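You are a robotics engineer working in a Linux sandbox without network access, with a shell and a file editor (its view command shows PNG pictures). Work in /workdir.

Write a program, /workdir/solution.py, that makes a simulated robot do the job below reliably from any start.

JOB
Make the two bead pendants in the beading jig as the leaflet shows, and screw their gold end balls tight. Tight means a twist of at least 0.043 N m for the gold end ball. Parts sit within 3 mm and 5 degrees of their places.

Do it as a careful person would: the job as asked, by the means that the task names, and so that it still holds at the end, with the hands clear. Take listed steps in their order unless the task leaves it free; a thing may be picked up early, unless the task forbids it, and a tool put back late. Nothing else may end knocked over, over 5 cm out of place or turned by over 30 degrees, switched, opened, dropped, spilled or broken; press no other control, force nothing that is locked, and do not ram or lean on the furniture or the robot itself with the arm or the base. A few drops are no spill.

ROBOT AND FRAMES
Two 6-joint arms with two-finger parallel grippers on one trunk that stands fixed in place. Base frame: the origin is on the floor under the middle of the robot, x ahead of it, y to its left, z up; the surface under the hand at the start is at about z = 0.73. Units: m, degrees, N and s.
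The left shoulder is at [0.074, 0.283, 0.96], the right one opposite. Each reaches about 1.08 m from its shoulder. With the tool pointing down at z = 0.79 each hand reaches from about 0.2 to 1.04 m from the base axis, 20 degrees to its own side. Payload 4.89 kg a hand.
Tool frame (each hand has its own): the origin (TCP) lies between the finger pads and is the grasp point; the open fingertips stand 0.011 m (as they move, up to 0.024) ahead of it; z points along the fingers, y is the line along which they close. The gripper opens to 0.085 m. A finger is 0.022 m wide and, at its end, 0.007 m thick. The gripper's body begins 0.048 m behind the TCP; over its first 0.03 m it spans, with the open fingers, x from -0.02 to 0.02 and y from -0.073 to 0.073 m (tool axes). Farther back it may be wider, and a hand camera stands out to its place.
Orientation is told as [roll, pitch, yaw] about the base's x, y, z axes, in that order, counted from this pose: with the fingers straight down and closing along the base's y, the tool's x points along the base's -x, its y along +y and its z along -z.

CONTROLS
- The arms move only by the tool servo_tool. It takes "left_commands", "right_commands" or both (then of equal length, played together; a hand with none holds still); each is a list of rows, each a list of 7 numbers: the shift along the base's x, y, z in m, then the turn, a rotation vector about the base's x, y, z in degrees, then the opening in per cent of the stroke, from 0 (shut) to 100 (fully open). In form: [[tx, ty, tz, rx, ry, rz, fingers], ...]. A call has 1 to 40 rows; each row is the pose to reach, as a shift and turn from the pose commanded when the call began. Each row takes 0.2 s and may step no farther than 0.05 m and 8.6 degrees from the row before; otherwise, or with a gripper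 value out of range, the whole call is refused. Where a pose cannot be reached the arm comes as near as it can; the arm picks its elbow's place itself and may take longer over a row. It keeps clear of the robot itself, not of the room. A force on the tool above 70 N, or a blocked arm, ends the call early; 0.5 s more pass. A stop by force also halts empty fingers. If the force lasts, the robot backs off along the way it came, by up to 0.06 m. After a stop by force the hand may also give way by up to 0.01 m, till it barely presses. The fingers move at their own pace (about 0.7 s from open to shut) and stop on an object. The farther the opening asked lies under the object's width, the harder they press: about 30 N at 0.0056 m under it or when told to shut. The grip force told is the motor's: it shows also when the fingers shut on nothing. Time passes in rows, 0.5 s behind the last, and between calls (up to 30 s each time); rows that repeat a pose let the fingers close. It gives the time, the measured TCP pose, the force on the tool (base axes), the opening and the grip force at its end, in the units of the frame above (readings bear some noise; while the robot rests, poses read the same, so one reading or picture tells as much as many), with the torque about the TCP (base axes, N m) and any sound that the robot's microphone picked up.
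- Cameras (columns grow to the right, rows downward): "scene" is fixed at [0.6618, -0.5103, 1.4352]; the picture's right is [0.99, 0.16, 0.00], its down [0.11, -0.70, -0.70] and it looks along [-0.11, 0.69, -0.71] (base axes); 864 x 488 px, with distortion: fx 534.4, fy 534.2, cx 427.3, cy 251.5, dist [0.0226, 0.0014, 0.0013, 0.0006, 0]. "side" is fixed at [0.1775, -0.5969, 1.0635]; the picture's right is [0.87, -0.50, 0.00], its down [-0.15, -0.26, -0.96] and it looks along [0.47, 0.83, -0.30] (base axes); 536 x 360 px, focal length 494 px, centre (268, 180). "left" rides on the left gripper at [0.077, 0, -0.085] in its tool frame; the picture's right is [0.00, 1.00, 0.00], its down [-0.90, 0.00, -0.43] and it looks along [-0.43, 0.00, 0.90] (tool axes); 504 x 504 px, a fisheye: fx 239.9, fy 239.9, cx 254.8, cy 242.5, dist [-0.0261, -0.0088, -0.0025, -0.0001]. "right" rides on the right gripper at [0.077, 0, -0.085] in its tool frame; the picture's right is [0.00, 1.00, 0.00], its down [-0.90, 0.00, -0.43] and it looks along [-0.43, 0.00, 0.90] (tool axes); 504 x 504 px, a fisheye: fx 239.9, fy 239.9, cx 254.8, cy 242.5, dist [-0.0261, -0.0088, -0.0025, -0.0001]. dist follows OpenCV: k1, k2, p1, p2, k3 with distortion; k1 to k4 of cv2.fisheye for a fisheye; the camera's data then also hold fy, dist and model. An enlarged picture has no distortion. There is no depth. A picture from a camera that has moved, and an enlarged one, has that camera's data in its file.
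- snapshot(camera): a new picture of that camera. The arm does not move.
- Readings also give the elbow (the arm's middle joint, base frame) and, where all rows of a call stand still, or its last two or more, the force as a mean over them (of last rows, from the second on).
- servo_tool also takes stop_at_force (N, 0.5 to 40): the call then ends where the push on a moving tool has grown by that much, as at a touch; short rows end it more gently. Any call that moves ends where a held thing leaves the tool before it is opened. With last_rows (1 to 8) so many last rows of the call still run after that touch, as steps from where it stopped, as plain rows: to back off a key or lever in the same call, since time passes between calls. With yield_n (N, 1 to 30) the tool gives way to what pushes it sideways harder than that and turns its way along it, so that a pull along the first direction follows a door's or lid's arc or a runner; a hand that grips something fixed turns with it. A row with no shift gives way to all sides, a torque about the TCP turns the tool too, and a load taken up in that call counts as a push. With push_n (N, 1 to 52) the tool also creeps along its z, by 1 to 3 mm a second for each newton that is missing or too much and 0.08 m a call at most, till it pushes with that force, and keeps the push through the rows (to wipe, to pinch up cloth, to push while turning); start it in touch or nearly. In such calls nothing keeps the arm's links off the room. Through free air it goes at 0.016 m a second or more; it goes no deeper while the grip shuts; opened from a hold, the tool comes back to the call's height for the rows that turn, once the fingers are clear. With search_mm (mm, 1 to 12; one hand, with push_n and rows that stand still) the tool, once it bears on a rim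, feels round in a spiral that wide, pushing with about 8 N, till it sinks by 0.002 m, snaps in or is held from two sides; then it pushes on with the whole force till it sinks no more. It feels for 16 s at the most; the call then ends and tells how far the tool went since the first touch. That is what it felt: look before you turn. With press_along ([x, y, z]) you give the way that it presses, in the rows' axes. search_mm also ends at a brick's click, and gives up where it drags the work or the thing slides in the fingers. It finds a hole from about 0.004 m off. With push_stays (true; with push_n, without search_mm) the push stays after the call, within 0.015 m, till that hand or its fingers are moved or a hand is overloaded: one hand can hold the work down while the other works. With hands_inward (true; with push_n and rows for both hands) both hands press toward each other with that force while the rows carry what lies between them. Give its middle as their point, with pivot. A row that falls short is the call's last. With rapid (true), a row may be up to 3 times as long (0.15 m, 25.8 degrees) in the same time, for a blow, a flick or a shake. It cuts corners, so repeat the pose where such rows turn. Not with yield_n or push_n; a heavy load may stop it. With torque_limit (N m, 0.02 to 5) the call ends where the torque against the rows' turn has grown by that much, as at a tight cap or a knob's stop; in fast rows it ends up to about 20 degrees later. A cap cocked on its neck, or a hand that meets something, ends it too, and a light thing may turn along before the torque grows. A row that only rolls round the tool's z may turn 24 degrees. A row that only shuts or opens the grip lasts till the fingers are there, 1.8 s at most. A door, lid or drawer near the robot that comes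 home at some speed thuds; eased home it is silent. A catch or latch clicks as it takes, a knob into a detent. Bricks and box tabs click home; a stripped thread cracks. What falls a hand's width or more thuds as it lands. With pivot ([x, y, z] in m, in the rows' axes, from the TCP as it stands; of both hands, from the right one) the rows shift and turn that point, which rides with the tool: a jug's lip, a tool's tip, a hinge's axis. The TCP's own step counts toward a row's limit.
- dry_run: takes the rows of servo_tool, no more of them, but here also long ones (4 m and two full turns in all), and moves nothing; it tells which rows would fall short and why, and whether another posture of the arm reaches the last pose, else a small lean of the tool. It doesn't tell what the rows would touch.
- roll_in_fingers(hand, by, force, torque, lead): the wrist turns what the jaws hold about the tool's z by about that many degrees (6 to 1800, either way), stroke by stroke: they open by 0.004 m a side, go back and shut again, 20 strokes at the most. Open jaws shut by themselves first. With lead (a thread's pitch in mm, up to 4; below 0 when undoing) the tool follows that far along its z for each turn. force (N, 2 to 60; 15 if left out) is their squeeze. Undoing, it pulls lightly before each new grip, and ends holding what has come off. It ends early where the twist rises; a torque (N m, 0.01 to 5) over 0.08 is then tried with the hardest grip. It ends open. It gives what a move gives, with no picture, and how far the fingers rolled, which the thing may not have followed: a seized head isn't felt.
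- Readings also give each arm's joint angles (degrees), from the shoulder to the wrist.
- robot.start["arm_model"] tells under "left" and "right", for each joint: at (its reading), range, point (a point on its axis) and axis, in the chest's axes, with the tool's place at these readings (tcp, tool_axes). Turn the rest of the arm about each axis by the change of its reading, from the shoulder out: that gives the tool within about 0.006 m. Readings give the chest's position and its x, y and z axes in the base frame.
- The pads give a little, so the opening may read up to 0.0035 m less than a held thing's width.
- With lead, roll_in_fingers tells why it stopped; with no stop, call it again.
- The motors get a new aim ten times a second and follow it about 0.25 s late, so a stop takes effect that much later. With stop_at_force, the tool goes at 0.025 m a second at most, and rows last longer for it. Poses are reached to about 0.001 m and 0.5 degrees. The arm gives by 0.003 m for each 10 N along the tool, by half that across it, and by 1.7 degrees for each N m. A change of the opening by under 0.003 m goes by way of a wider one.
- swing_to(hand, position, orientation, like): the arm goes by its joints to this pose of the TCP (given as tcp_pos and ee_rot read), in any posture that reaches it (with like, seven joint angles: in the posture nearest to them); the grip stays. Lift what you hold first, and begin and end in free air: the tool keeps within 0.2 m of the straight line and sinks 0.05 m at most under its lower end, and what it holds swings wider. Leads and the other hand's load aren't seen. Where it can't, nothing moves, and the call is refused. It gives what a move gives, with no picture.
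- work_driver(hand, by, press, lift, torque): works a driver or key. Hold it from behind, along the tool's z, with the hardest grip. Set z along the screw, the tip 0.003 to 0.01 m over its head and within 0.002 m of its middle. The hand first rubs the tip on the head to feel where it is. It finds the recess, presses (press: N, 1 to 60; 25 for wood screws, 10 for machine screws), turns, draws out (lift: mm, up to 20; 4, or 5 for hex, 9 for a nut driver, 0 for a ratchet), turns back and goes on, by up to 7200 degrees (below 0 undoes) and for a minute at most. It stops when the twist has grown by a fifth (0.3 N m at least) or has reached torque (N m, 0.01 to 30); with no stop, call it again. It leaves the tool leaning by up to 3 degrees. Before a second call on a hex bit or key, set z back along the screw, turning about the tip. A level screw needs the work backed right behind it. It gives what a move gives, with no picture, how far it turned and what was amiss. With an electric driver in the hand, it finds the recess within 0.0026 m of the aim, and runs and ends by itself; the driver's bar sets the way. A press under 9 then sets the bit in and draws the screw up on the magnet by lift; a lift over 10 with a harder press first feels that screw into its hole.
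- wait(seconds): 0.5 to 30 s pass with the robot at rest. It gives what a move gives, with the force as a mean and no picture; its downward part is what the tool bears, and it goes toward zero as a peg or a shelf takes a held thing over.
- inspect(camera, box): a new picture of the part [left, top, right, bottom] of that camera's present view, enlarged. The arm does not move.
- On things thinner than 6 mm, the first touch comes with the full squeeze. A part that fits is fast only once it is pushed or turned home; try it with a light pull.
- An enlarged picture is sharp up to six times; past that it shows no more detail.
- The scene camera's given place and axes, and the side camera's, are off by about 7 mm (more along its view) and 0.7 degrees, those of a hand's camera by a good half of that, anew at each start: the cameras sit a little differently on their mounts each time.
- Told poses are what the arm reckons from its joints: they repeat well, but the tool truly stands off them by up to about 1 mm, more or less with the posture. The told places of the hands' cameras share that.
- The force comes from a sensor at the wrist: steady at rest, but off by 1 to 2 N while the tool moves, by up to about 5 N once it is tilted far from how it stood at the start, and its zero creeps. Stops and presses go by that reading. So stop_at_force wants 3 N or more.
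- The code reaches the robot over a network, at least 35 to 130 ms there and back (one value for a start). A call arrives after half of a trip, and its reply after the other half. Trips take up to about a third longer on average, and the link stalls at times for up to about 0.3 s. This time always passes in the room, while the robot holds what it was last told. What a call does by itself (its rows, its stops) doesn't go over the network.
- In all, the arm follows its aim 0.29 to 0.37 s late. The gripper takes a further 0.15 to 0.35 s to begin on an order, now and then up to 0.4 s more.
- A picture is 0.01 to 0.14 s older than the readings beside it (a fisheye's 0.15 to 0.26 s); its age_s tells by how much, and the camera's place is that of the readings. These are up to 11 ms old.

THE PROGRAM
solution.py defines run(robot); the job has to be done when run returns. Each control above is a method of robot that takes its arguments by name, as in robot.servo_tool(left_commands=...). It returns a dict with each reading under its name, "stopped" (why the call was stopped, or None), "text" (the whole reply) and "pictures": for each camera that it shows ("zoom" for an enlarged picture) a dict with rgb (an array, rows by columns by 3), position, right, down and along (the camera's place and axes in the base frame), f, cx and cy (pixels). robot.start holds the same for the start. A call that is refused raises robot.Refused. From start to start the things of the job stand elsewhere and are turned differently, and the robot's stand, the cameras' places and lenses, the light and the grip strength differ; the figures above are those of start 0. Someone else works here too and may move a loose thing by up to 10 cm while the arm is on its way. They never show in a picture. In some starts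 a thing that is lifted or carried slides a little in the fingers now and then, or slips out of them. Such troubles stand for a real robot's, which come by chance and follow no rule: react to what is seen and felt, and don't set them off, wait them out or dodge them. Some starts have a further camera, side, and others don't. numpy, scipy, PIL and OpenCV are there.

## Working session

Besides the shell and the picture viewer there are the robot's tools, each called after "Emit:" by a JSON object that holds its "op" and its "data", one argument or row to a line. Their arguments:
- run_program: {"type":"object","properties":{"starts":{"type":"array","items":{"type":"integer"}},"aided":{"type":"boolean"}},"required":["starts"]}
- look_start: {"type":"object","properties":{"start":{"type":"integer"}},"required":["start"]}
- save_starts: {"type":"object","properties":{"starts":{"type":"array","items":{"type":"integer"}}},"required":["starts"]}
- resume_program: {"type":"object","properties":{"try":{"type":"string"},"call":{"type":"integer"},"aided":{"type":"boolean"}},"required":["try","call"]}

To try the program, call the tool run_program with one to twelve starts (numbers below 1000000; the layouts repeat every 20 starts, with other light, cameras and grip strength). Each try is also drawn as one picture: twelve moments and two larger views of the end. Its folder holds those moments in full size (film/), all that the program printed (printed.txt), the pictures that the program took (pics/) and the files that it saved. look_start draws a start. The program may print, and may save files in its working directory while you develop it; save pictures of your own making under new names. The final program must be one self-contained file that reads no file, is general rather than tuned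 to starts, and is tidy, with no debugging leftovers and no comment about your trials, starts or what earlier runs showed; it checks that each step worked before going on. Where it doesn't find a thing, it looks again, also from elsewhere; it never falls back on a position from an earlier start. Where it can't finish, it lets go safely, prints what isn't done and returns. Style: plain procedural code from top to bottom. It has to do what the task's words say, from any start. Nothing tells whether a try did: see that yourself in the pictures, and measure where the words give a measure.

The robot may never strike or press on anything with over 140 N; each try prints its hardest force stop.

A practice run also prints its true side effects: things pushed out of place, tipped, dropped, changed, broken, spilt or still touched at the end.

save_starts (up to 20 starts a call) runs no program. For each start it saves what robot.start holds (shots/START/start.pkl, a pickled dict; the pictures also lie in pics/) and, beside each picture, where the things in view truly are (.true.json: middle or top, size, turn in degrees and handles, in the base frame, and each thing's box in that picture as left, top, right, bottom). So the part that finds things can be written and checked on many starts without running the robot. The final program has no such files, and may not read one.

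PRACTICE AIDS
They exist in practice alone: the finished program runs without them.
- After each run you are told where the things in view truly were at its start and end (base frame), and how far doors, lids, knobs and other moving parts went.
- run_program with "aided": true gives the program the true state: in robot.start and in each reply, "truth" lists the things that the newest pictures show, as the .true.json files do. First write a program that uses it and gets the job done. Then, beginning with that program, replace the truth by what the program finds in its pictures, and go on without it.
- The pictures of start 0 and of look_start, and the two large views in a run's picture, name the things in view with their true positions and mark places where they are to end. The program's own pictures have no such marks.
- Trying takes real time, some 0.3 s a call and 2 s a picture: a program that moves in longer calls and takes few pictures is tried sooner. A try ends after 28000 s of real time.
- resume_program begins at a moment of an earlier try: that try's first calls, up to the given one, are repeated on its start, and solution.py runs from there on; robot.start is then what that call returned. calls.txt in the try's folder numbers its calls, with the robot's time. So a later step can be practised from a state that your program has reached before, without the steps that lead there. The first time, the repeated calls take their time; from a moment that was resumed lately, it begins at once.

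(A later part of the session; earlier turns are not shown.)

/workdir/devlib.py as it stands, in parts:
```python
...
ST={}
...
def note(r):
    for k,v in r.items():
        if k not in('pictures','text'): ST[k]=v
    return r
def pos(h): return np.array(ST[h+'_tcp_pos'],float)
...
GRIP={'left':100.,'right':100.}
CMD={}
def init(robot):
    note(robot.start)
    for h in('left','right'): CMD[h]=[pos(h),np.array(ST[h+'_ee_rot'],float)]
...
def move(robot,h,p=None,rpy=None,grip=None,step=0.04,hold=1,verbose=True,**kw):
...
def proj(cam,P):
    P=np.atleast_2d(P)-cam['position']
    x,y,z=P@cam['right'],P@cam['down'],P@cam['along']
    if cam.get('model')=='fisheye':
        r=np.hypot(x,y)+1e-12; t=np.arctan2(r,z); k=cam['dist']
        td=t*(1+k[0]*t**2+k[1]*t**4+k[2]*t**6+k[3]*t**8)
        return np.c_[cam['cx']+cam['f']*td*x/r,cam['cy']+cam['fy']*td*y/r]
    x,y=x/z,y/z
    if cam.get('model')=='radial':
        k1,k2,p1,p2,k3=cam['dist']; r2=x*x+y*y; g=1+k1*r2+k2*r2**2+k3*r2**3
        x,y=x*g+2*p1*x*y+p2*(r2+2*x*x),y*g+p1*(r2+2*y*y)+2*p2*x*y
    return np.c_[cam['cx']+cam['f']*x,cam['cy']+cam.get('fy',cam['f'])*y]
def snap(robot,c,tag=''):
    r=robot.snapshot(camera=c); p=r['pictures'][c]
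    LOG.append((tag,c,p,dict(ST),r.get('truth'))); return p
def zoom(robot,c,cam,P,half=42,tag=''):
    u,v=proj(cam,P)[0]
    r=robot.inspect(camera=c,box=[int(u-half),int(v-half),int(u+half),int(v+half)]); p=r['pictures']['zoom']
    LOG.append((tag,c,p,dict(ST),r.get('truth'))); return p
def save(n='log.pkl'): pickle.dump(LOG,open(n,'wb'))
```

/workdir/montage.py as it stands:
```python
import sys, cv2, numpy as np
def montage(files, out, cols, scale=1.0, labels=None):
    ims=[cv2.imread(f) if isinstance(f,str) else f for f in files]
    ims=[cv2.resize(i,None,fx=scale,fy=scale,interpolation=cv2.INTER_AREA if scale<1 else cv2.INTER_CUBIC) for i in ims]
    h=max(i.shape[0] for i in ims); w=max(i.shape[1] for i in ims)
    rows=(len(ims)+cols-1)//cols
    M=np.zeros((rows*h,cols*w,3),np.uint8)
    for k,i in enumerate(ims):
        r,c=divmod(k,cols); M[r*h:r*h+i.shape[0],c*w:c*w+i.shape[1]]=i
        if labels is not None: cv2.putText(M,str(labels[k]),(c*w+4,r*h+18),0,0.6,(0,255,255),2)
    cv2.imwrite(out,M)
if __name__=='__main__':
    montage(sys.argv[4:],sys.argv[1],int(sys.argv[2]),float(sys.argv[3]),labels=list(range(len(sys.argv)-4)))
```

View /workdir/tmp/a.png

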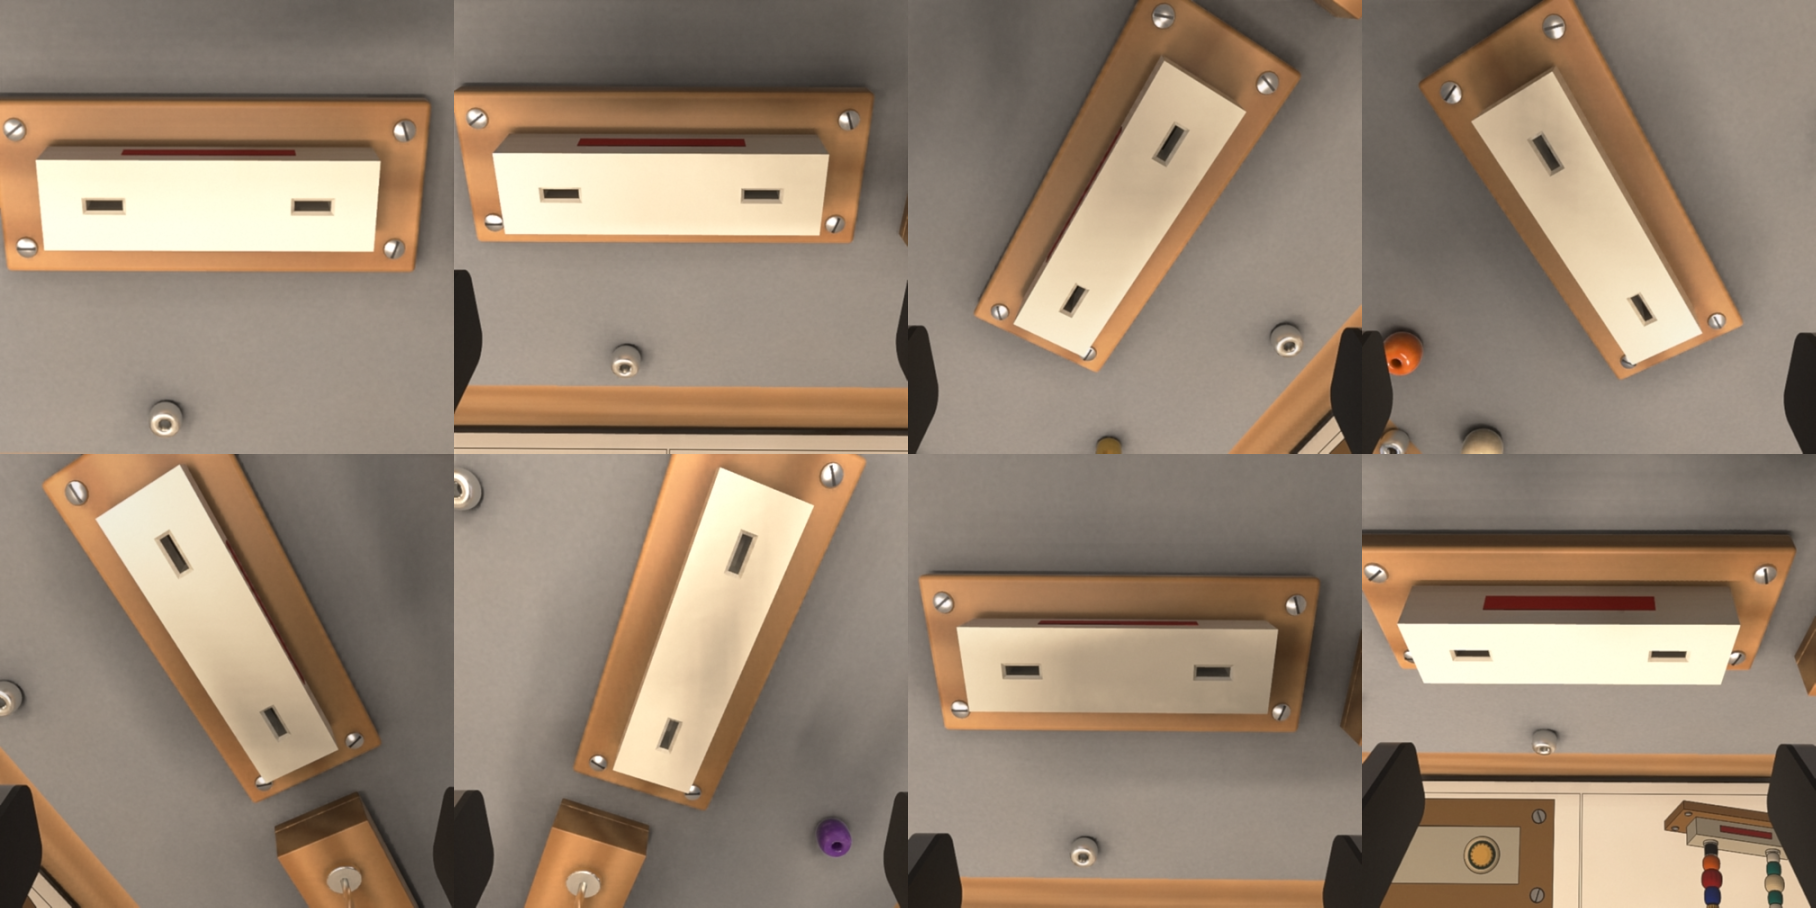

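View /workdir/tmp/b.png

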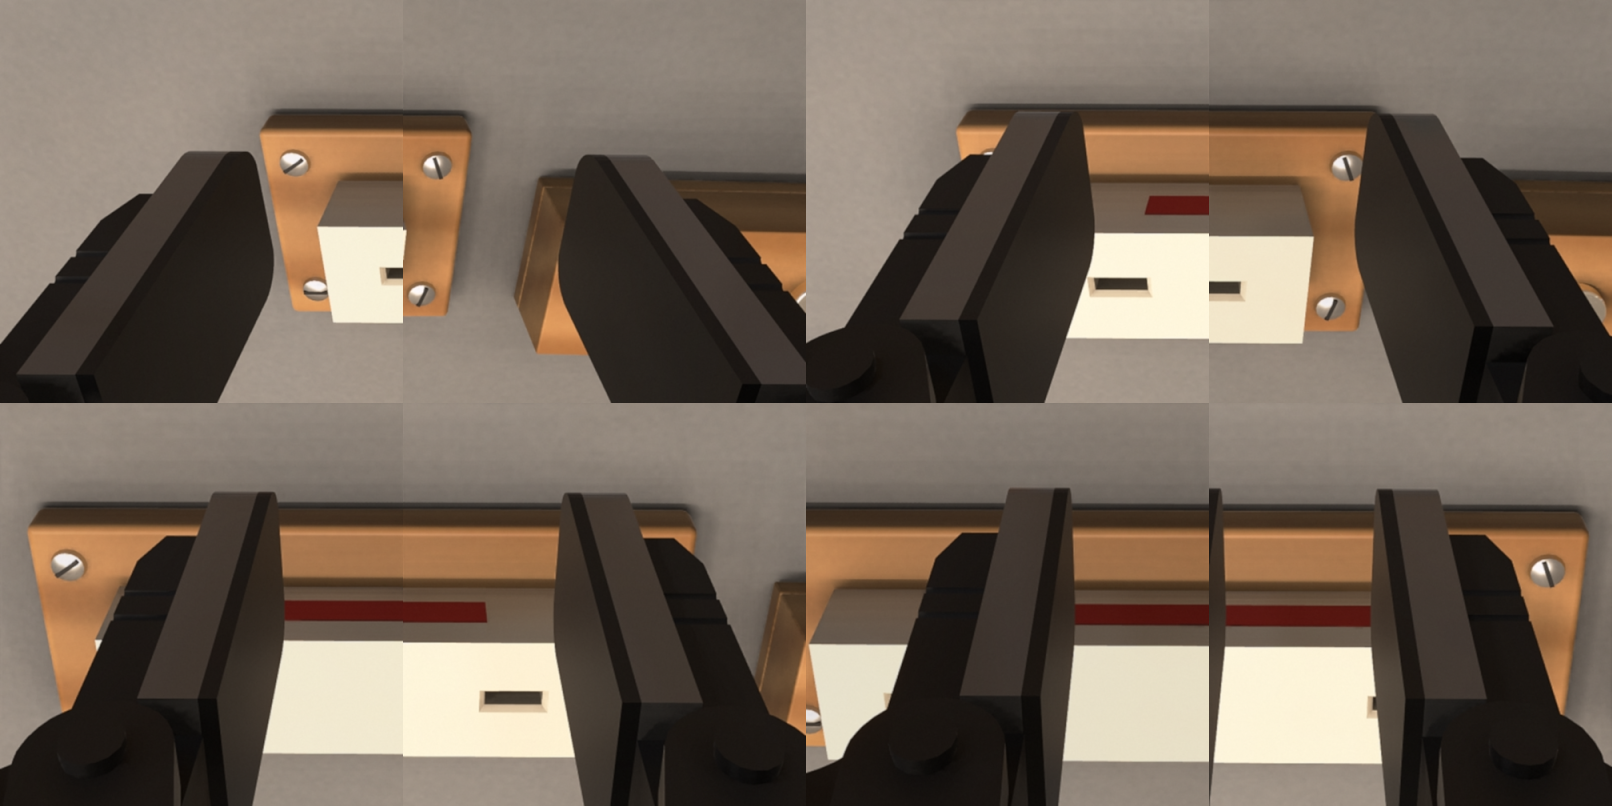

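```bash
cd /workdir; cat > fit1.py <<'E'
from devlib import *
from scipy.optimize import least_squares
from scipy.ndimage import map_coordinates, gaussian_filter1d
from montage import montage
def fix(cam,c):
    R=np.c_[cam['right'],cam['down'],cam['along']]
    R2=R@Rot.from_rotvec(c[:3]).as_matrix()
    return dict(cam,position=cam['position']+R@c[3:6],right=R2[:,0],down=R2[:,1],along=R2[:,2])
def rectpts(j,L,W,z,cy=0,n=14):
    t=np.linspace(-.42,.42,n); P=[];N=[]
    for s in(-1,1):
        P+=[[s*W/2,cy+L*a] for a in t];N+=[[s,0]]*n
        P+=[[W*a,cy+s*L/2] for a in t];N+=[[0,s]]*n
    c,s=np.cos(j[2]),np.sin(j[2]);R=np.array([[c,-s],[s,c]])
    P=np.array(P)@R.T+j[:2];N=np.array(N)@R.T
    return np.c_[P,np.full(len(P),z)],np.c_[N,np.zeros(len(N))]
def edges(cam,P,N,reach,sign=-1):
    g=cam['rgb'].astype(float)[...,1:].mean(2)
    u=proj(cam,P);T=np.cross(N,[0,0,1]);t=proj(cam,P+1e-4*T)-u;t/=np.linalg.norm(t,axis=1)[:,None]
    n=np.c_[t[:,1],-t[:,0]];n*=np.sign(((proj(cam,P+1e-4*N)-u)*n).sum(1))[:,None]
    s=np.arange(-reach,reach+.01,.25)
    pr=sum(map_coordinates(g,[u[:,1,None]+n[:,1,None]*s+k*t[:,1,None],u[:,0,None]+n[:,0,None]*s+k*t[:,0,None]],order=1,mode='nearest') for k in(-1,0,1))
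    d=sign*gaussian_filter1d(pr,3,axis=1,order=1);k=d[:,1:-1].argmax(1)+1;i=np.arange(len(k))
    a,b,c=d[i,k-1],d[i,k],d[i,k+1];o=np.clip((a-c)/(2*(a-2*b+c)-1e-9),-1,1)
    return u+n*(s[k]+.25*o)[:,None],n
if __name__=='__main__':
  Lg=pickle.load(open('runs/005_start11/log.pkl','rb'))
  for tag in['jig','jigwide']:
   for sel,freez in [(range(9),1),(range(9),0),([0,1,2,4],0),([0,2,4],0),([1,2,4],0)]:
    V=[l[2] for l in Lg if l[0]==tag];V=[V[i] for i in sel]
    x=np.array([0,0,0,0,0,0,0.632,0.103,0,0.112,0.032,0.76])
    for reach in[25,12,5,3]:
        obs=[edges(fix(v,x),*rectpts(x[6:9],x[9],x[10],x[11]),reach*v['f']/600 if reach>5 else reach) for v in V]
        def res(x):
            P,_=rectpts(x[6:9],x[9],x[10],x[11])
            return np.concatenate([((proj(fix(v,x),P)-u)*n).sum(1) for v,(u,n) in zip(V,obs)]+[[(x[11]-.76)*(1e0 if freez else 1e6)]])
        r=least_squares(res,x,loss='soft_l1',f_scale=.3,x_scale=1e-3);x=r.x
    print(tag,list(sel),np.degrees(x[:3]),x[3:8]*1000,np.degrees(x[8]).round(2),x[9:]*1000,np.median(np.abs(r.fun)).round(3))
    if tag=='jig' and len(sel)==9 and not freez:
        print(np.abs(r.fun[:-1].reshape(9,-1)).mean(1)); np.save('tmp/cal11.npy',x)
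E
python3 fit1.py
```

```text
jig [0, 1, 2, 3, 4, 5, 6, 7, 8] [-0.2484 -0.4011 -0.0745] [  0.3791   5.5995   6.6655 636.7704  97.4381] -0.21 [115.9112  32.126  759.0034] 0.208
jig [0, 1, 2, 3, 4, 5, 6, 7, 8] [-0.2214 -0.3975 -0.0995] [  0.3708   6.0713   6.2987 636.7995  97.4664] -0.18 [115.5986  32.0441 760.    ] 0.245
[0.2728 0.1565 0.1516 0.2566 0.313  0.2724 0.2518 0.9987 0.527 ]
jig [0, 1, 2, 4] [-1.1532  3.9683 -9.106 ] [-12.8118   0.618    2.7959 635.9029 100.1947] 9.83 [116.9365  32.4322 760.    ] 0.324
jig [0, 2, 4] [-1.8189 -1.4861 10.6019] [  2.4559  -3.2707  -2.0357 633.5721 102.4878] -10.87 [118.0627  33.1008 760.    ] 0.37
jig [1, 2, 4] [-0.8804  5.7917 -9.7083] [-20.5494   2.6002 -13.8974 635.5166 100.1528] 10.89 [126.7621  35.2954 760.    ] 0.301
jigwide [0, 1, 2, 3, 4, 5, 6, 7, 8] [-0.2387 -0.1678 -0.0486] [  0.032    6.0066   7.5729 636.7622  97.5287] -0.18 [115.6078  32.2881 759.0301] 0.13
jigwide [0, 1, 2, 3, 4, 5, 6, 7, 8] [-0.0955 -0.1598 -0.0916] [  0.0185   6.9322   6.9756 636.778   97.5379] -0.14 [115.4275  32.217  760.    ] 0.155
jigwide [0, 1, 2, 4] [-0.4213 -0.0465 -0.2681] [ -0.2859   5.7482   5.2192 636.7661  97.477 ] 0.06 [116.4789  32.4675 760.    ] 0.079
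jigwide [0, 2, 4] [-1.2357 -6.5735 24.554 ] [ 16.3617   5.9153  -5.7448 632.9302 100.7816] -25.74 [120.4449  34.2358 760.    ] 0.189
jigwide [1, 2, 4] [-1.3105  3.805  -1.6247] [-13.6475   1.7921  -2.9151 636.1509  98.8719] 2.48 [120.1878  33.7677 760.    ] 0.235
```

```bash
cd /workdir; cat > t.py <<'E'
from devlib import *
for run in ['005_start11','003_start11']:
  Lg=pickle.load(open(f'runs/{run}/log.pkl','rb'))
  wide=None
  for l in Lg:
    c=l[2]
    if c.get('model'): wide=c; continue
    v,u=np.mgrid[:504,:504]
    d=(u[...,None]-c['cx'])/c['f']*c['right']+(v[...,None]-c['cy'])/c['f']*c['down']+c['along']
    m=proj(wide,wide['position']+d.reshape(-1,3)).reshape(504,504,2).astype(np.float32)
    a=cv2.remap(wide['rgb'],m[...,0],m[...,1],cv2.INTER_CUBIC).astype(np.float32).mean(2)
    b=cv2.GaussianBlur(c['rgb'].astype(np.float32).mean(2),(0,0),c['f']/240*0.6)
    try:
        cc,W=cv2.findTransformECC(b,a,np.eye(2,3,dtype=np.float32),cv2.MOTION_AFFINE,(3,100,1e-6))
        sh=W@[252,252,1]-[252,252]
        print(l[0],round(c['f']),round(cc,3),'shift zoom px',sh,'wide px',sh*240/c['f'],W[:,:2].ravel(),c['position']-wide['position'])
    except Exception as e: print('x')
E
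python3 t.py
```

```text
jig 969 0.981 shift zoom px [-2.9868 -1.4581] wide px [-0.7398 -0.3612] [ 1.0017  0.0022 -0.0017  0.9957] [-0.0001  0.      0.    ]
jig 626 0.983 shift zoom px [-1.2092 -1.3879] wide px [-0.4634 -0.5319] [ 1.0014 -0.0015 -0.0023  0.9988] [0. 0. 0.]
jig 593 0.988 shift zoom px [-1.4078 -1.2455] wide px [-0.5697 -0.504 ] [ 1.0019 -0.0009 -0.0003  1.0008] [0. 0. 0.]
jig 592 0.989 shift zoom px [-1.5874 -1.2513] wide px [-0.6441 -0.5077] [1.0007 0.002  0.0001 1.0012] [0. 0. 0.]
jig 592 0.987 shift zoom px [-1.281  -1.1979] wide px [-0.5198 -0.486 ] [ 1.0002 -0.0001  0.0014  0.9997] [0. 0. 0.]
jig 590 0.992 shift zoom px [-1.2825 -1.2592] wide px [-0.5221 -0.5126] [ 1.0013  0.0004 -0.001   1.0005] [0. 0. 0.]
jig 546 0.989 shift zoom px [-0.8842 -0.8835] wide px [-0.389  -0.3887] [ 1.001  -0.0011  0.0008  1.0018] [0. 0. 0.]
jig 517 0.988 shift zoom px [-1.259  -0.9555] wide px [-0.584  -0.4432] [ 1.0004 -0.     -0.001   0.9989] [0. 0. 0.]
jig 701 0.984 shift zoom px [-1.3884 -1.149 ] wide px [-0.4751 -0.3932] [ 1.0012  0.0003 -0.0012  1.0081] [0. 0. 0.]
finger 1106 0.992 shift zoom px [-2.4347 -2.3451] wide px [-0.5283 -0.5089] [ 0.9889 -0.0015  0.0037  0.9871] [0. 0. 0.]
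finger 1124 0.993 shift zoom px [-2.5878 -1.0221] wide px [-0.5524 -0.2182] [0.9981 0.0025 0.0025 0.9872] [ 0.     -0.0001  0.    ]
finger 1212 0.992 shift zoom px [-3.9568 -0.9712] wide px [-0.7835 -0.1923] [ 0.9917  0.0014 -0.0019  0.9861] [0. 0. 0.]
finger 1231 0.991 shift zoom px [-2.7996 -1.191 ] wide px [-0.5459 -0.2323] [ 0.9992 -0.0013  0.0023  0.9879] [0. 0. 0.]
finger 1300 0.992 shift zoom px [-3.4066 -2.0515] wide px [-0.6291 -0.3789] [ 0.9912  0.0002 -0.002   0.9901] [ 0.     -0.0001  0.    ]
finger 1313 0.993 shift zoom px [-2.8202 -1.3877] wide px [-0.5155 -0.2537] [0.9967 0.0007 0.0043 0.9889] [0. 0. 0.]
finger 1333 0.99 shift zoom px [-3.5609 -1.6916] wide px [-0.6412 -0.3046] [ 0.9921 -0.0011 -0.0033  0.9897] [ 0.     -0.0001  0.    ]
finger 1339 0.991 shift zoom px [-4.0429 -2.1226] wide px [-0.7247 -0.3805] [0.9999 0.0041 0.0039 0.9932] [ 0.     -0.0001  0.    ]
finger 1353 0.99 shift zoom px [-3.6777 -1.506 ] wide px [-0.6523 -0.2671] [ 0.9918  0.0012 -0.0016  0.991 ] [0.     0.0001 0.    ]
finger 1357 0.992 shift zoom px [-3.4308 -1.3592] wide px [-0.6066 -0.2403] [0.9951 0.002  0.0013 0.9942] [0.     0.0001 0.    ]
jig 685 0.981 shift zoom px [-1.4337 -1.4364] wide px [-0.5023 -0.5033] [ 1.0012 -0.0005  0.0008  0.9978] [0. 0. 0.]
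jig 492 0.996 shift zoom px [-1.0034 -0.9331] wide px [-0.4898 -0.4555] [ 1.      0.0002 -0.0005  1.    ] [0. 0. 0.]
fingers 1325 0.996 shift zoom px [-3.415  -5.6831] wide px [-0.6186 -1.0295] [ 1.0028 -0.0012 -0.0006  0.9854] [0. 0. 0.]
fingers 1321 0.996 shift zoom px [-4.0453 -2.4766] wide px [-0.735 -0.45 ] [ 0.9932 -0.001  -0.0036  0.998 ] [0. 0. 0.]
bar 960 0.979 shift zoom px [-1.7459 -1.5391] wide px [-0.4362 -0.3846] [ 1.0036 -0.0039 -0.0005  1.0041] [0.0001 0.     0.    ]
bar 1880 0.939 shift zoom px [-6.9097  2.0732] wide px [-0.882   0.2646] [ 1.0029 -0.0049  0.0122  0.9957] [0. 0. 0.]
gold 1880 0.968 shift zoom px [-1.6265 -0.9228] wide px [-0.2076 -0.1178] [ 1.0219 -0.0077  0.0057  1.0488] [0.0001 0.     0.    ]
silver 1880 0.961 shift zoom px [-2.7874 -4.3179] wide px [-0.3558 -0.5512] [ 1.0141 -0.0046  0.0312  1.0141] [ 0.      0.     -0.0001]
cream 1880 0.983 shift zoom px [-3.9779 -1.5072] wide px [-0.5078 -0.1924] [ 1.0072 -0.0111 -0.0002  1.0334] [0. 0. 0.]
red 1880 0.989 shift zoom px [-4.3201 -3.3656] wide px [-0.5515 -0.4296] [ 1.0024 -0.0107  0.0102  0.9841] [0.0001 0.0001 0.    ]
teal 1880 0.991 shift zoom px [-8.0014 -5.5145] wide px [-1.0214 -0.7039] [ 0.9935 -0.0043  0.0196  0.9881] [ 0.      0.     -0.0001]
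```

```bash
cd /workdir; cat > t.py <<'E'
from fit1 import *
Lg=pickle.load(open('runs/005_start11/log.pkl','rb'))
V=[l[2] for l in Lg if l[0]=='jig'][:7]
x=np.load('tmp/cal11.npy')
for reach in[5,3]:
    obs=[edges(fix(v,x),*rectpts(x[6:9],x[9],x[10],x[11]),reach) for v in V]
    def res(x):
        P,_=rectpts(x[6:9],x[9],x[10],x[11])
        return np.concatenate([((proj(fix(v,x),P)-u)*n).sum(1) for v,(u,n) in zip(V,obs)]+[[(x[11]-.76)*1e6]])
    r=least_squares(res,x,loss='soft_l1',f_scale=.3,x_scale=1e-3);x=r.x
print(np.degrees(x[:3]),x[3:8]*1000,np.degrees(x[8]).round(2),x[9:]*1000,np.abs(r.fun[:-1].reshape(7,-1)).mean(1))
np.save('tmp/cal11.npy',x); print(repr(x[:9].round(6)),x[:9].round(6).tolist())
def rect(cam,c,yaw,z,w,h,res):
    v,u=np.mgrid[:int(h/res),:int(w/res)]
    a=(v-v.mean())*res;b=(u-u.mean())*res
    P=np.stack([c[0]+a*np.cos(yaw)-b*np.sin(yaw),c[1]+a*np.sin(yaw)+b*np.cos(yaw),np.full(a.shape,z)],-1)
    m=proj(cam,P.reshape(-1,3)).reshape(*a.shape,2).astype(np.float32)
    return cv2.remap(cam['rgb'],m[...,0],m[...,1],cv2.INTER_CUBIC)[...,::-1].copy()
ims=[rect(fix(v,x),x[6:8],x[8],0.76,0.16,0.07,1e-4) for v in V]
m=np.mean(ims,0).astype(np.uint8)
g=m.astype(float).mean(2)
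print([(round((i-799.5)/10,1),int(g[345:355,i].mean())) for i in list(range(345,400,4))+list(range(490,530,4))])
print([(round((i-799.5)/10,1),int(g[345:355,i].mean())) for i in list(range(1070,1110,4))+list(range(1210,1250,4))])
print([(round((i-349.5)/10,1),int(g[i,410:470].mean())) for i in range(310,392,3)])
cv2.imwrite('tmp/a.png',np.vstack([m,ims[1]])[::2,::2])
E
python3 t.py
```

```text
[-0.278  -0.3411 -0.2297] [  0.2262   5.8535   6.1171 636.822   97.4462] -0.04 [115.7396  32.075  760.    ] [0.1391 0.0722 0.1318 0.2981 0.2502 0.2429 0.3319]
array([-0.0049, -0.006 , -0.004 ,  0.0002,  0.0059,  0.0061,  0.6368,  0.0974, -0.0007]) [-0.004852, -0.005954, -0.004009, 0.000226, 0.005854, 0.006117, 0.636822, 0.097446, -0.000704]
[(-45.5, 229), (-45.0, 229), (-44.6, 228), (-44.2, 229), (-43.9, 230), (-43.5, 201), (-43.0, 157), (-42.6, 155), (-42.2, 140), (-41.9, 103), (-41.5, 76), (-41.0, 58), (-40.6, 52), (-40.2, 52), (-30.9, 61), (-30.6, 64), (-30.1, 62), (-29.8, 80), (-29.4, 138), (-28.9, 181), (-28.6, 203), (-28.1, 216), (-27.8, 217), (-27.4, 217)]
[(27.1, 190), (27.4, 190), (27.9, 193), (28.2, 170), (28.6, 129), (29.1, 118), (29.4, 89), (29.9, 56), (30.2, 51), (30.6, 52), (41.0, 58), (41.5, 67), (41.9, 102), (42.2, 157), (42.6, 179), (43.0, 178), (43.5, 184), (43.9, 188), (44.2, 187), (44.6, 187)]
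[(-4.0, 221), (-3.6, 222), (-3.4, 219), (-3.0, 206), (-2.8, 190), (-2.5, 173), (-2.1, 137), (-1.9, 94), (-1.6, 66), (-1.2, 53), (-0.9, 53), (-0.7, 55), (-0.3, 55), (-0.1, 54), (0.2, 55), (0.6, 58), (0.8, 59), (1.1, 73), (1.4, 108), (1.8, 142), (2.0, 163), (2.4, 174), (2.6, 178), (3.0, 193), (3.2, 217), (3.5, 225), (3.9, 224), (4.2, 224)]
```

View /workdir/tmp/a.png

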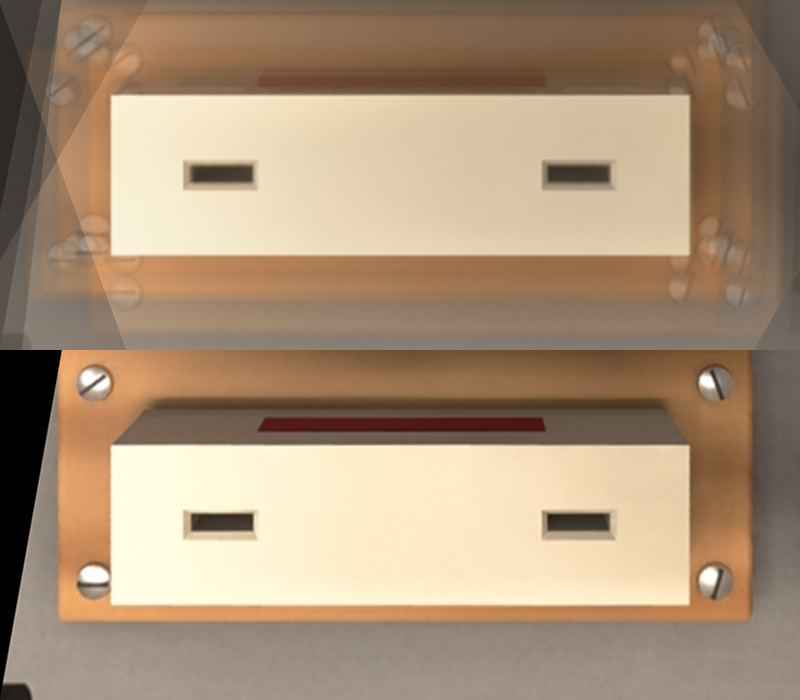

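```bash
cd /workdir; cat > exp.py <<'E'
def side(robot,P,half=25,tag='side'):
    return zoom(robot,'side',robot.start['pictures']['side'],P,half,tag)
def run(robot):
    init(robot)
    h='left'
    T=robot.start['truth']
    move(robot,'right',[0.40,-0.45,1.0])
    J=np.array([0.6368,0.0974])
    cam=None
    for b,sl in [([0.649,0.221],J+[0,-0.036]),([0.650,0.269],J+[0,0.036])]:
        move(robot,h,[*b,0.90],[0,0,-1],30)
        move(robot,h,[*b,0.81])
        cam=snap(robot,h,'w'); zoom(robot,h,cam,[*b,0.78],60,'bar')
        move(robot,h,grip=0,hold=4)
        zoom(robot,h,cam,[*b,0.78],60,'bar')
        move(robot,h,[*b,0.88],step=0.02)
        cam=snap(robot,h,'w'); zoom(robot,h,cam,[*b,0.82],40,'bar')
        move(robot,h,[*sl,0.88],[0,0,0])
        move(robot,h,[*sl,0.838])
        cam=snap(robot,h,'w'); zoom(robot,h,cam,[*sl,0.77],30,'bar')
        side(robot,[*sl,0.78])
        move(robot,h,[*sl,0.812],step=0.002,stop_at_force=6)
        note(robot.wait(seconds=0.5)); print(pos(h),ST[h+'_contact_force'])
        move(robot,h,grip=25,hold=3)
        move(robot,h,[*sl,0.89])
        cam=snap(robot,h,'w'); zoom(robot,h,cam,[*sl,0.80],50,'bar')
        side(robot,[*sl,0.80],35)
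    sl=J+[0,0.036]
    for n,p,top in [('silver',[0.483,0.037],0),('teal',[0.477,0.184],.01),('cream',[0.524,0.014],.024),('teal',[0.622,0.332],.042),('silver',[0.738,0.077],.056),('gold',[0.474,0.1],.066)]:
        move(robot,h,[*p,0.89],grip=40)
        move(robot,h,[*p,0.756])
        cam=snap(robot,h,'w'); zoom(robot,h,cam,[*p,0.738],30,n)
        move(robot,h,grip=0,hold=4)
        move(robot,h,[*p,0.89])
        move(robot,h,[*sl,0.89])
        move(robot,h,[*sl,0.867])
        cam=snap(robot,h,'w'); zoom(robot,h,cam,[*sl,0.843],30,n)
        side(robot,[*sl,0.84])
        if n=='gold': break
        move(robot,h,[*sl,0.763+top+0.026+(0.005 if top==0 else 0.002)],step=0.003,stop_at_force=6)
        move(robot,h,grip=35,hold=3)
        move(robot,h,[*sl,0.89])
    move(robot,h,[*sl,0.85],step=0.001,stop_at_force=4)
    side(robot,[*sl,0.83])
    for i in range(1):
        r=note(robot.roll_in_fingers(hand=h,by=1800,force=15,torque=0.06,lead=0.7)); print(r['text'][-600:],pos(h),ST[h+'_ee_rot'])
    side(robot,[*sl,0.83])
    CMD[h]=[pos(h),np.array(ST[h+'_ee_rot'],float)]; GRIP[h]=35
    move(robot,h,[*sl,0.89])
    side(robot,[*sl,0.80],35)
    save()
E
python3 - <<'E'
s=open('/workdir/devlib.py').read()
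s=s.replace("ST={}\n","ST={}\nimport builtins\ndef print(*a,**k):\n    with open('log.txt','a') as f: builtins.print(*a,**k,file=f)\n") if 'builtins' not in s else s
open('/workdir/devrun.py','w').write(s)
E
cat devrun.py exp.py > solution.py
```

```text
(no output)
```

Emit:
{"op": "run_program", "data": {
  "starts": [11],
  "aided": true
}}

```text
start 11: the program ran to its end; ended at 211 s after 130 calls; force stops 0; side effects: none; picture: runs/006_start11/film.png
truly, at the start (base frame, m): pendant bar middle [0.65, 0.269, 0.783], turned -91.0 degrees; silver spacer bead middle [0.483, 0.037, 0.735], turned 53.0 degrees; teal barrel bead middle [0.477, 0.184, 0.737], turned 159.0 degrees; cream round bead middle [0.524, 0.014, 0.739], turned 128.0 degrees; teal barrel bead middle [0.622, 0.332, 0.737], turned 44.0 degrees; silver spacer bead middle [0.738, 0.077, 0.735], turned 17.0 degrees; pendant bar middle [0.649, 0.221, 0.783], turned -91.0 degrees; black drum bead middle [0.593, -0.142, 0.736], turned 126.0 degrees; orange round bead middle [0.525, 0.082, 0.738], turned -9.0 degrees; red melon bead middle [0.713, 0.284, 0.739], turned -57.0 degrees; blue barrel bead middle [0.643, -0.153, 0.739], turned -15.0 degrees; gold end ball middle [0.474, 0.1, 0.737], turned -159.0 degrees; gold end ball middle [0.701, -0.026, 0.737], turned -52.0 degrees; green round bead middle [0.613, -0.099, 0.738], turned -90.0 degrees; purple barrel bead middle [0.543, 0.168, 0.737], turned -90.0 degrees; guide plate middle [0.668, -0.283, 0.751], turned -90.0 degrees
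truly, at the end (base frame, m): pendant bar middle [0.638, 0.133, 0.79], turned -94.0 degrees; silver spacer bead middle [0.638, 0.133, 0.768], turned 57.0 degrees; teal barrel bead middle [0.638, 0.133, 0.78], turned 153.0 degrees; cream round bead middle [0.638, 0.133, 0.796], turned 115.0 degrees; teal barrel bead middle [0.638, 0.133, 0.812], turned 36.0 degrees; silver spacer bead middle [0.638, 0.133, 0.824], turned 19.0 degrees; pendant bar middle [0.638, 0.061, 0.79], turned -90.0 degrees; black drum bead middle [0.593, -0.142, 0.736], turned 126.0 degrees; orange round bead middle [0.525, 0.082, 0.738], turned -9.0 degrees; red melon bead middle [0.713, 0.284, 0.739], turned -57.0 degrees; blue barrel bead middle [0.643, -0.153, 0.739], turned -15.0 degrees; gold end ball middle [0.638, 0.133, 0.839], turned -146.0 degrees; gold end ball middle [0.701, -0.026, 0.737], turned -52.0 degrees; purple barrel bead middle [0.543, 0.168, 0.737], turned -90.0 degrees; findings block middle [0.65, 0.245, 0.741], turned -91.0 degrees; pendant leaflet middle [0.882, 0.096, 0.863], turned -90.0 degrees
```

```bash
cd /workdir; cut -c1-220 runs/006_start11/log.txt | sed 's/move left //; s/None None//' | grep -v -E "0.89 *\] at" | head -120
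```

```text
move right t 2.9 tgt [ 0.4  -0.45  1.  ] at [ 0.3995 -0.4499  1.0003] [0.1, 0.0, 0.0] F [0.0, -0.3, -0.1] gap 0.0852 0.0 
t 5.0 tgt [0.649 0.221 0.9  ] at [0.6489 0.2208 0.8997] [0.0, 0.1, -1.0] F [-0.1, 0.1, -0.5] gap 0.0252 0.1 
t 6.4 tgt [0.649 0.221 0.81 ] at [0.6489 0.221  0.8099] [0.0, 0.0, -0.9] F [0.3, 0.0, 0.4] gap 0.0252 0.0 
t 9.0 tgt [0.649 0.221 0.81 ] at [0.6489 0.221  0.8099] [0.0, 0.0, -0.9] F [0.2, 0.2, -0.1] gap 0.0036 32.3 
t 10.7 tgt [0.649 0.221 0.88 ] at [0.6487 0.2208 0.8802] [0.0, 0.0, -0.9] F [-0.1, 0.0, 0.0] gap 0.0036 31.7 
t 12.8 tgt [0.6368 0.0614 0.88  ] at [0.6365 0.061  0.8798] [-0.2, 0.0, 0.2] F [-0.3, 0.4, 0.1] gap 0.0036 32.3 
t 14.1 tgt [0.6368 0.0614 0.838 ] at [0.6366 0.0615 0.8376] [-0.2, 0.0, 0.1] F [-0.2, 0.1, 0.1] gap 0.0036 31.6 
t 17.6 tgt [0.6368 0.0614 0.812 ] at [0.6369 0.061  0.8172] [-0.2, 0.0, 0.2] F [0.8, -0.2, 0.0] gap 0.0036 32.4 stopped in row 14 (left hand): the force on the tool changed by as much as was asked; the commande
[0.637  0.061  0.8172] [0.4, -0.2, 0.2]
t 20.8 tgt [0.6369 0.061  0.8172] at [0.6369 0.061  0.8172] [-0.2, 0.0, 0.2] F [0.1, 0.0, 0.2] gap 0.0208 0.0 
t 24.7 tgt [0.65  0.269 0.9  ] at [0.6503 0.269  0.8992] [0.0, -0.2, -0.9] F [-0.1, 0.4, 0.0] gap 0.026 0.0 
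t 26.1 tgt [0.65  0.269 0.81 ] at [0.6499 0.2691 0.8095] [0.1, -0.2, -0.9] F [-0.2, -0.2, 0.0] gap 0.026 0.0 
t 28.6 tgt [0.65  0.269 0.81 ] at [0.65   0.2691 0.8096] [0.1, -0.2, -0.9] F [0.2, -0.1, 0.0] gap 0.0036 31.7 
t 30.4 tgt [0.65  0.269 0.88 ] at [0.6508 0.2691 0.8794] [0.1, -0.2, -0.9] F [-0.1, 0.2, 0.0] gap 0.0036 32.0 
t 32.2 tgt [0.6368 0.1334 0.88  ] at [0.6371 0.1334 0.8799] [0.0, -0.1, 0.1] F [0.5, 0.3, -0.1] gap 0.0036 31.7 
t 33.5 tgt [0.6368 0.1334 0.838 ] at [0.6372 0.1332 0.8378] [0.0, -0.1, 0.1] F [0.0, 0.1, 0.0] gap 0.0036 32.2 
t 37.0 tgt [0.6368 0.1334 0.812 ] at [0.6375 0.1328 0.8165] [0.0, -0.1, 0.1] F [0.4, 0.0, 0.5] gap 0.0036 31.9 stopped in row 14 (left hand): the force on the tool changed by as much as was asked; the commanded
[0.6375 0.1328 0.8165] [0.7, -0.1, 0.5]
t 39.9 tgt [0.6375 0.1328 0.8165] at [0.6375 0.1328 0.8166] [0.0, -0.1, 0.1] F [0.4, -0.2, 0.5] gap 0.0208 0.1 
t 45.0 tgt [0.483 0.037 0.756] at [0.4834 0.0368 0.756 ] [0.0, -0.1, 0.1] F [-0.2, -0.1, 0.0] gap 0.034 0.1 
t 47.5 tgt [0.483 0.037 0.756] at [0.4834 0.0369 0.756 ] [0.0, -0.1, 0.1] F [-0.1, -0.1, 0.0] gap 0.014 37.2 
t 52.1 tgt [0.6368 0.1334 0.867 ] at [0.6366 0.1333 0.8671] [0.0, -0.1, 0.1] F [-0.1, -0.4, 0.2] gap 0.014 36.5 
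t 58.2 tgt [0.6368 0.1334 0.794 ] at [0.637  0.1333 0.7942] [0.0, -0.1, 0.1] F [0.3, 0.1, 0.3] gap 0.014 37.1 
t 60.1 tgt [0.6368 0.1334 0.794 ] at [0.637  0.1333 0.7942] [0.0, -0.1, 0.1] F [0.5, 0.1, 0.5] gap 0.03 0.0 
t 65.1 tgt [0.477 0.184 0.756] at [0.477 0.184 0.756] [0.0, -0.1, 0.1] F [0.4, 0.5, 0.5] gap 0.034 0.0 
t 67.5 tgt [0.477 0.184 0.756] at [0.4771 0.184  0.756 ] [0.0, -0.1, 0.1] F [0.0, 0.3, 0.4] gap 0.0152 36.9 
t 72.1 tgt [0.6368 0.1334 0.867 ] at [0.6369 0.1337 0.867 ] [0.0, -0.1, 0.1] F [0.2, 0.6, 0.2] gap 0.0152 36.7 
t 77.6 tgt [0.6368 0.1334 0.801 ] at [0.637  0.1333 0.8012] [0.0, -0.1, 0.1] F [0.3, -0.3, -0.1] gap 0.0152 37.1 
t 79.5 tgt [0.6368 0.1334 0.801 ] at [0.6371 0.1333 0.8012] [0.0, -0.1, 0.1] F [0.4, -0.3, 0.1] gap 0.0304 0.1 
t 84.5 tgt [0.524 0.014 0.756] at [0.5238 0.0137 0.756 ] [0.0, -0.1, 0.1] F [0.0, -0.1, 0.2] gap 0.0344 0.0 
t 86.9 tgt [0.524 0.014 0.756] at [0.5239 0.0138 0.7561] [0.0, -0.2, 0.1] F [0.3, -0.3, 0.4] gap 0.0212 37.1 
t 91.5 tgt [0.6368 0.1334 0.867 ] at [0.6363 0.1336 0.8665] [0.0, -0.2, 0.2] F [0.1, 0.4, 0.3] gap 0.0212 37.0 
t 96.2 tgt [0.6368 0.1334 0.815 ] at [0.6365 0.1332 0.8151] [0.0, -0.2, 0.1] F [0.2, -0.2, 0.2] gap 0.0212 36.8 
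t 98.1 tgt [0.6368 0.1334 0.815 ] at [0.6366 0.1332 0.8151] [0.0, -0.2, 0.1] F [0.3, -0.3, 0.5] gap 0.03 0.0 
t 102.9 tgt [0.622 0.332 0.756] at [0.6222 0.332  0.7559] [0.0, -0.2, 0.2] F [0.2, 0.0, 0.6] gap 0.034 0.1 
t 105.2 tgt [0.622 0.332 0.756] at [0.6222 0.332  0.756 ] [0.0, -0.2, 0.2] F [0.0, 0.2, 0.4] gap 0.0164 37.0 
t 109.8 tgt [0.6368 0.1334 0.867 ] at [0.6369 0.1332 0.8671] [0.0, -0.2, 0.2] F [-0.1, 0.1, 0.3] gap 0.0164 36.7 
t 113.2 tgt [0.6368 0.1334 0.833 ] at [0.6366 0.1331 0.8329] [0.0, -0.2, 0.2] F [0.3, -0.3, 0.1] gap 0.0164 36.8 
t 115.1 tgt [0.6368 0.1334 0.833 ] at [0.6366 0.1331 0.8329] [0.0, -0.2, 0.2] F [0.3, -0.4, 0.2] gap 0.03 0.1 
t 119.5 tgt [0.738 0.077 0.756] at [0.7375 0.0768 0.7554] [0.0, -0.2, 0.2] F [0.2, 0.3, 0.6] gap 0.034 0.1 
t 122.3 tgt [0.738 0.077 0.756] at [0.7376 0.0768 0.7555] [0.0, -0.2, 0.2] F [0.3, -0.2, 0.0] gap 0.0132 36.4 
t 126.8 tgt [0.6368 0.1334 0.867 ] at [0.6363 0.1334 0.8665] [0.0, -0.2, 0.2] F [0.4, -0.2, 0.1] gap 0.0132 36.7 
t 129.3 tgt [0.6368 0.1334 0.847 ] at [0.6366 0.1334 0.8469] [0.0, -0.2, 0.2] F [0.6, -0.1, 0.3] gap 0.0132 36.8 
t 131.3 tgt [0.6368 0.1334 0.847 ] at [0.6366 0.1334 0.8469] [0.0, -0.2, 0.2] F [0.6, 0.0, 0.6] gap 0.0292 0.1 
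t 136.2 tgt [0.474 0.1   0.756] at [0.4737 0.1002 0.7557] [0.0, -0.2, 0.1] F [0.0, -0.8, 0.3] gap 0.0344 0.0 
t 138.6 tgt [0.474 0.1   0.756] at [0.4738 0.1002 0.7558] [0.0, -0.2, 0.2] F [0.4, -0.4, 0.5] gap 0.0128 36.7 
t 143.3 tgt [0.6368 0.1334 0.867 ] at [0.637  0.1339 0.867 ] [-0.1, -0.2, 0.2] F [0.5, 0.0, 0.1] gap 0.0128 36.7 
t 146.1 tgt [0.6368 0.1334 0.85  ] at [0.6372 0.1331 0.8599] [-0.1, -0.2, 0.2] F [0.4, -0.9, 1.0] gap 0.0128 36.5 stopped in row 10 (left hand): the force on the tool changed by as much as was asked; the comman
_gap: 0.02
left_grasp_force: 0.1
left_joint angles: [14.5, 30.0, 0.0, 95.7, 125.8, 89.9, -155.2]
left_elbow: [0.264, 0.3601, 1.3281]
right_tcp_pos: [0.3999, -0.4498, 1.0002]
right_ee_rot: [0.0, 0.0, 0.0]
right_contact_force: [0.1, -0.3, 0.1]
right_mean force: [0.19, -0.35, 0.31]
right_torque: [0.07, 0.02, 0.0]
right_finger_gap: 0.0852
right_grasp_force: 0.0
right_joint angles: [-28.2, -22.4, 0.0, 128.8, 106.3, 90.0, -28.1]
right_elbow: [-0.08, -0.3372, 1.353]
chest position: [-0.0, 0.0002, 0.9601]
chest axes: [[1.0, 0.0, 0.0], [0.0, 1.0, 0.0], [0.0, 0.0, 1.0]]
fingers rolled: 1070.0
strokes: 7 [0.6373 0.1321 0.8576] [0.1, 0.1, -169.7]
```

```bash
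cd /workdir; ls runs; tail -5 runs/006_start11/calls.txt; python3 -c "
from montage import *
import pickle
L=pickle.load(open('runs/006_start11/log.pkl','rb'))
S=[l[2]['rgb'][...,::-1].copy() for l in L if l[0]=='side']
print(len(S),S[0].shape)
montage(S,'tmp/a.png',5,0.7)
montage([l[2]['rgb'][...,::-1].copy() for l in L if l[0] not in('side','w')],'tmp/b.png',6,0.6)
"
```

```text
002_start11
003_start11
004_start11
005_start11
006_start11
126 146.2 s inspect
127 210.2 s roll_in_fingers
128 210.2 s inspect
129 211.3 s servo_tool
130 211.4 s inspect
13 (360, 536, 3)
```

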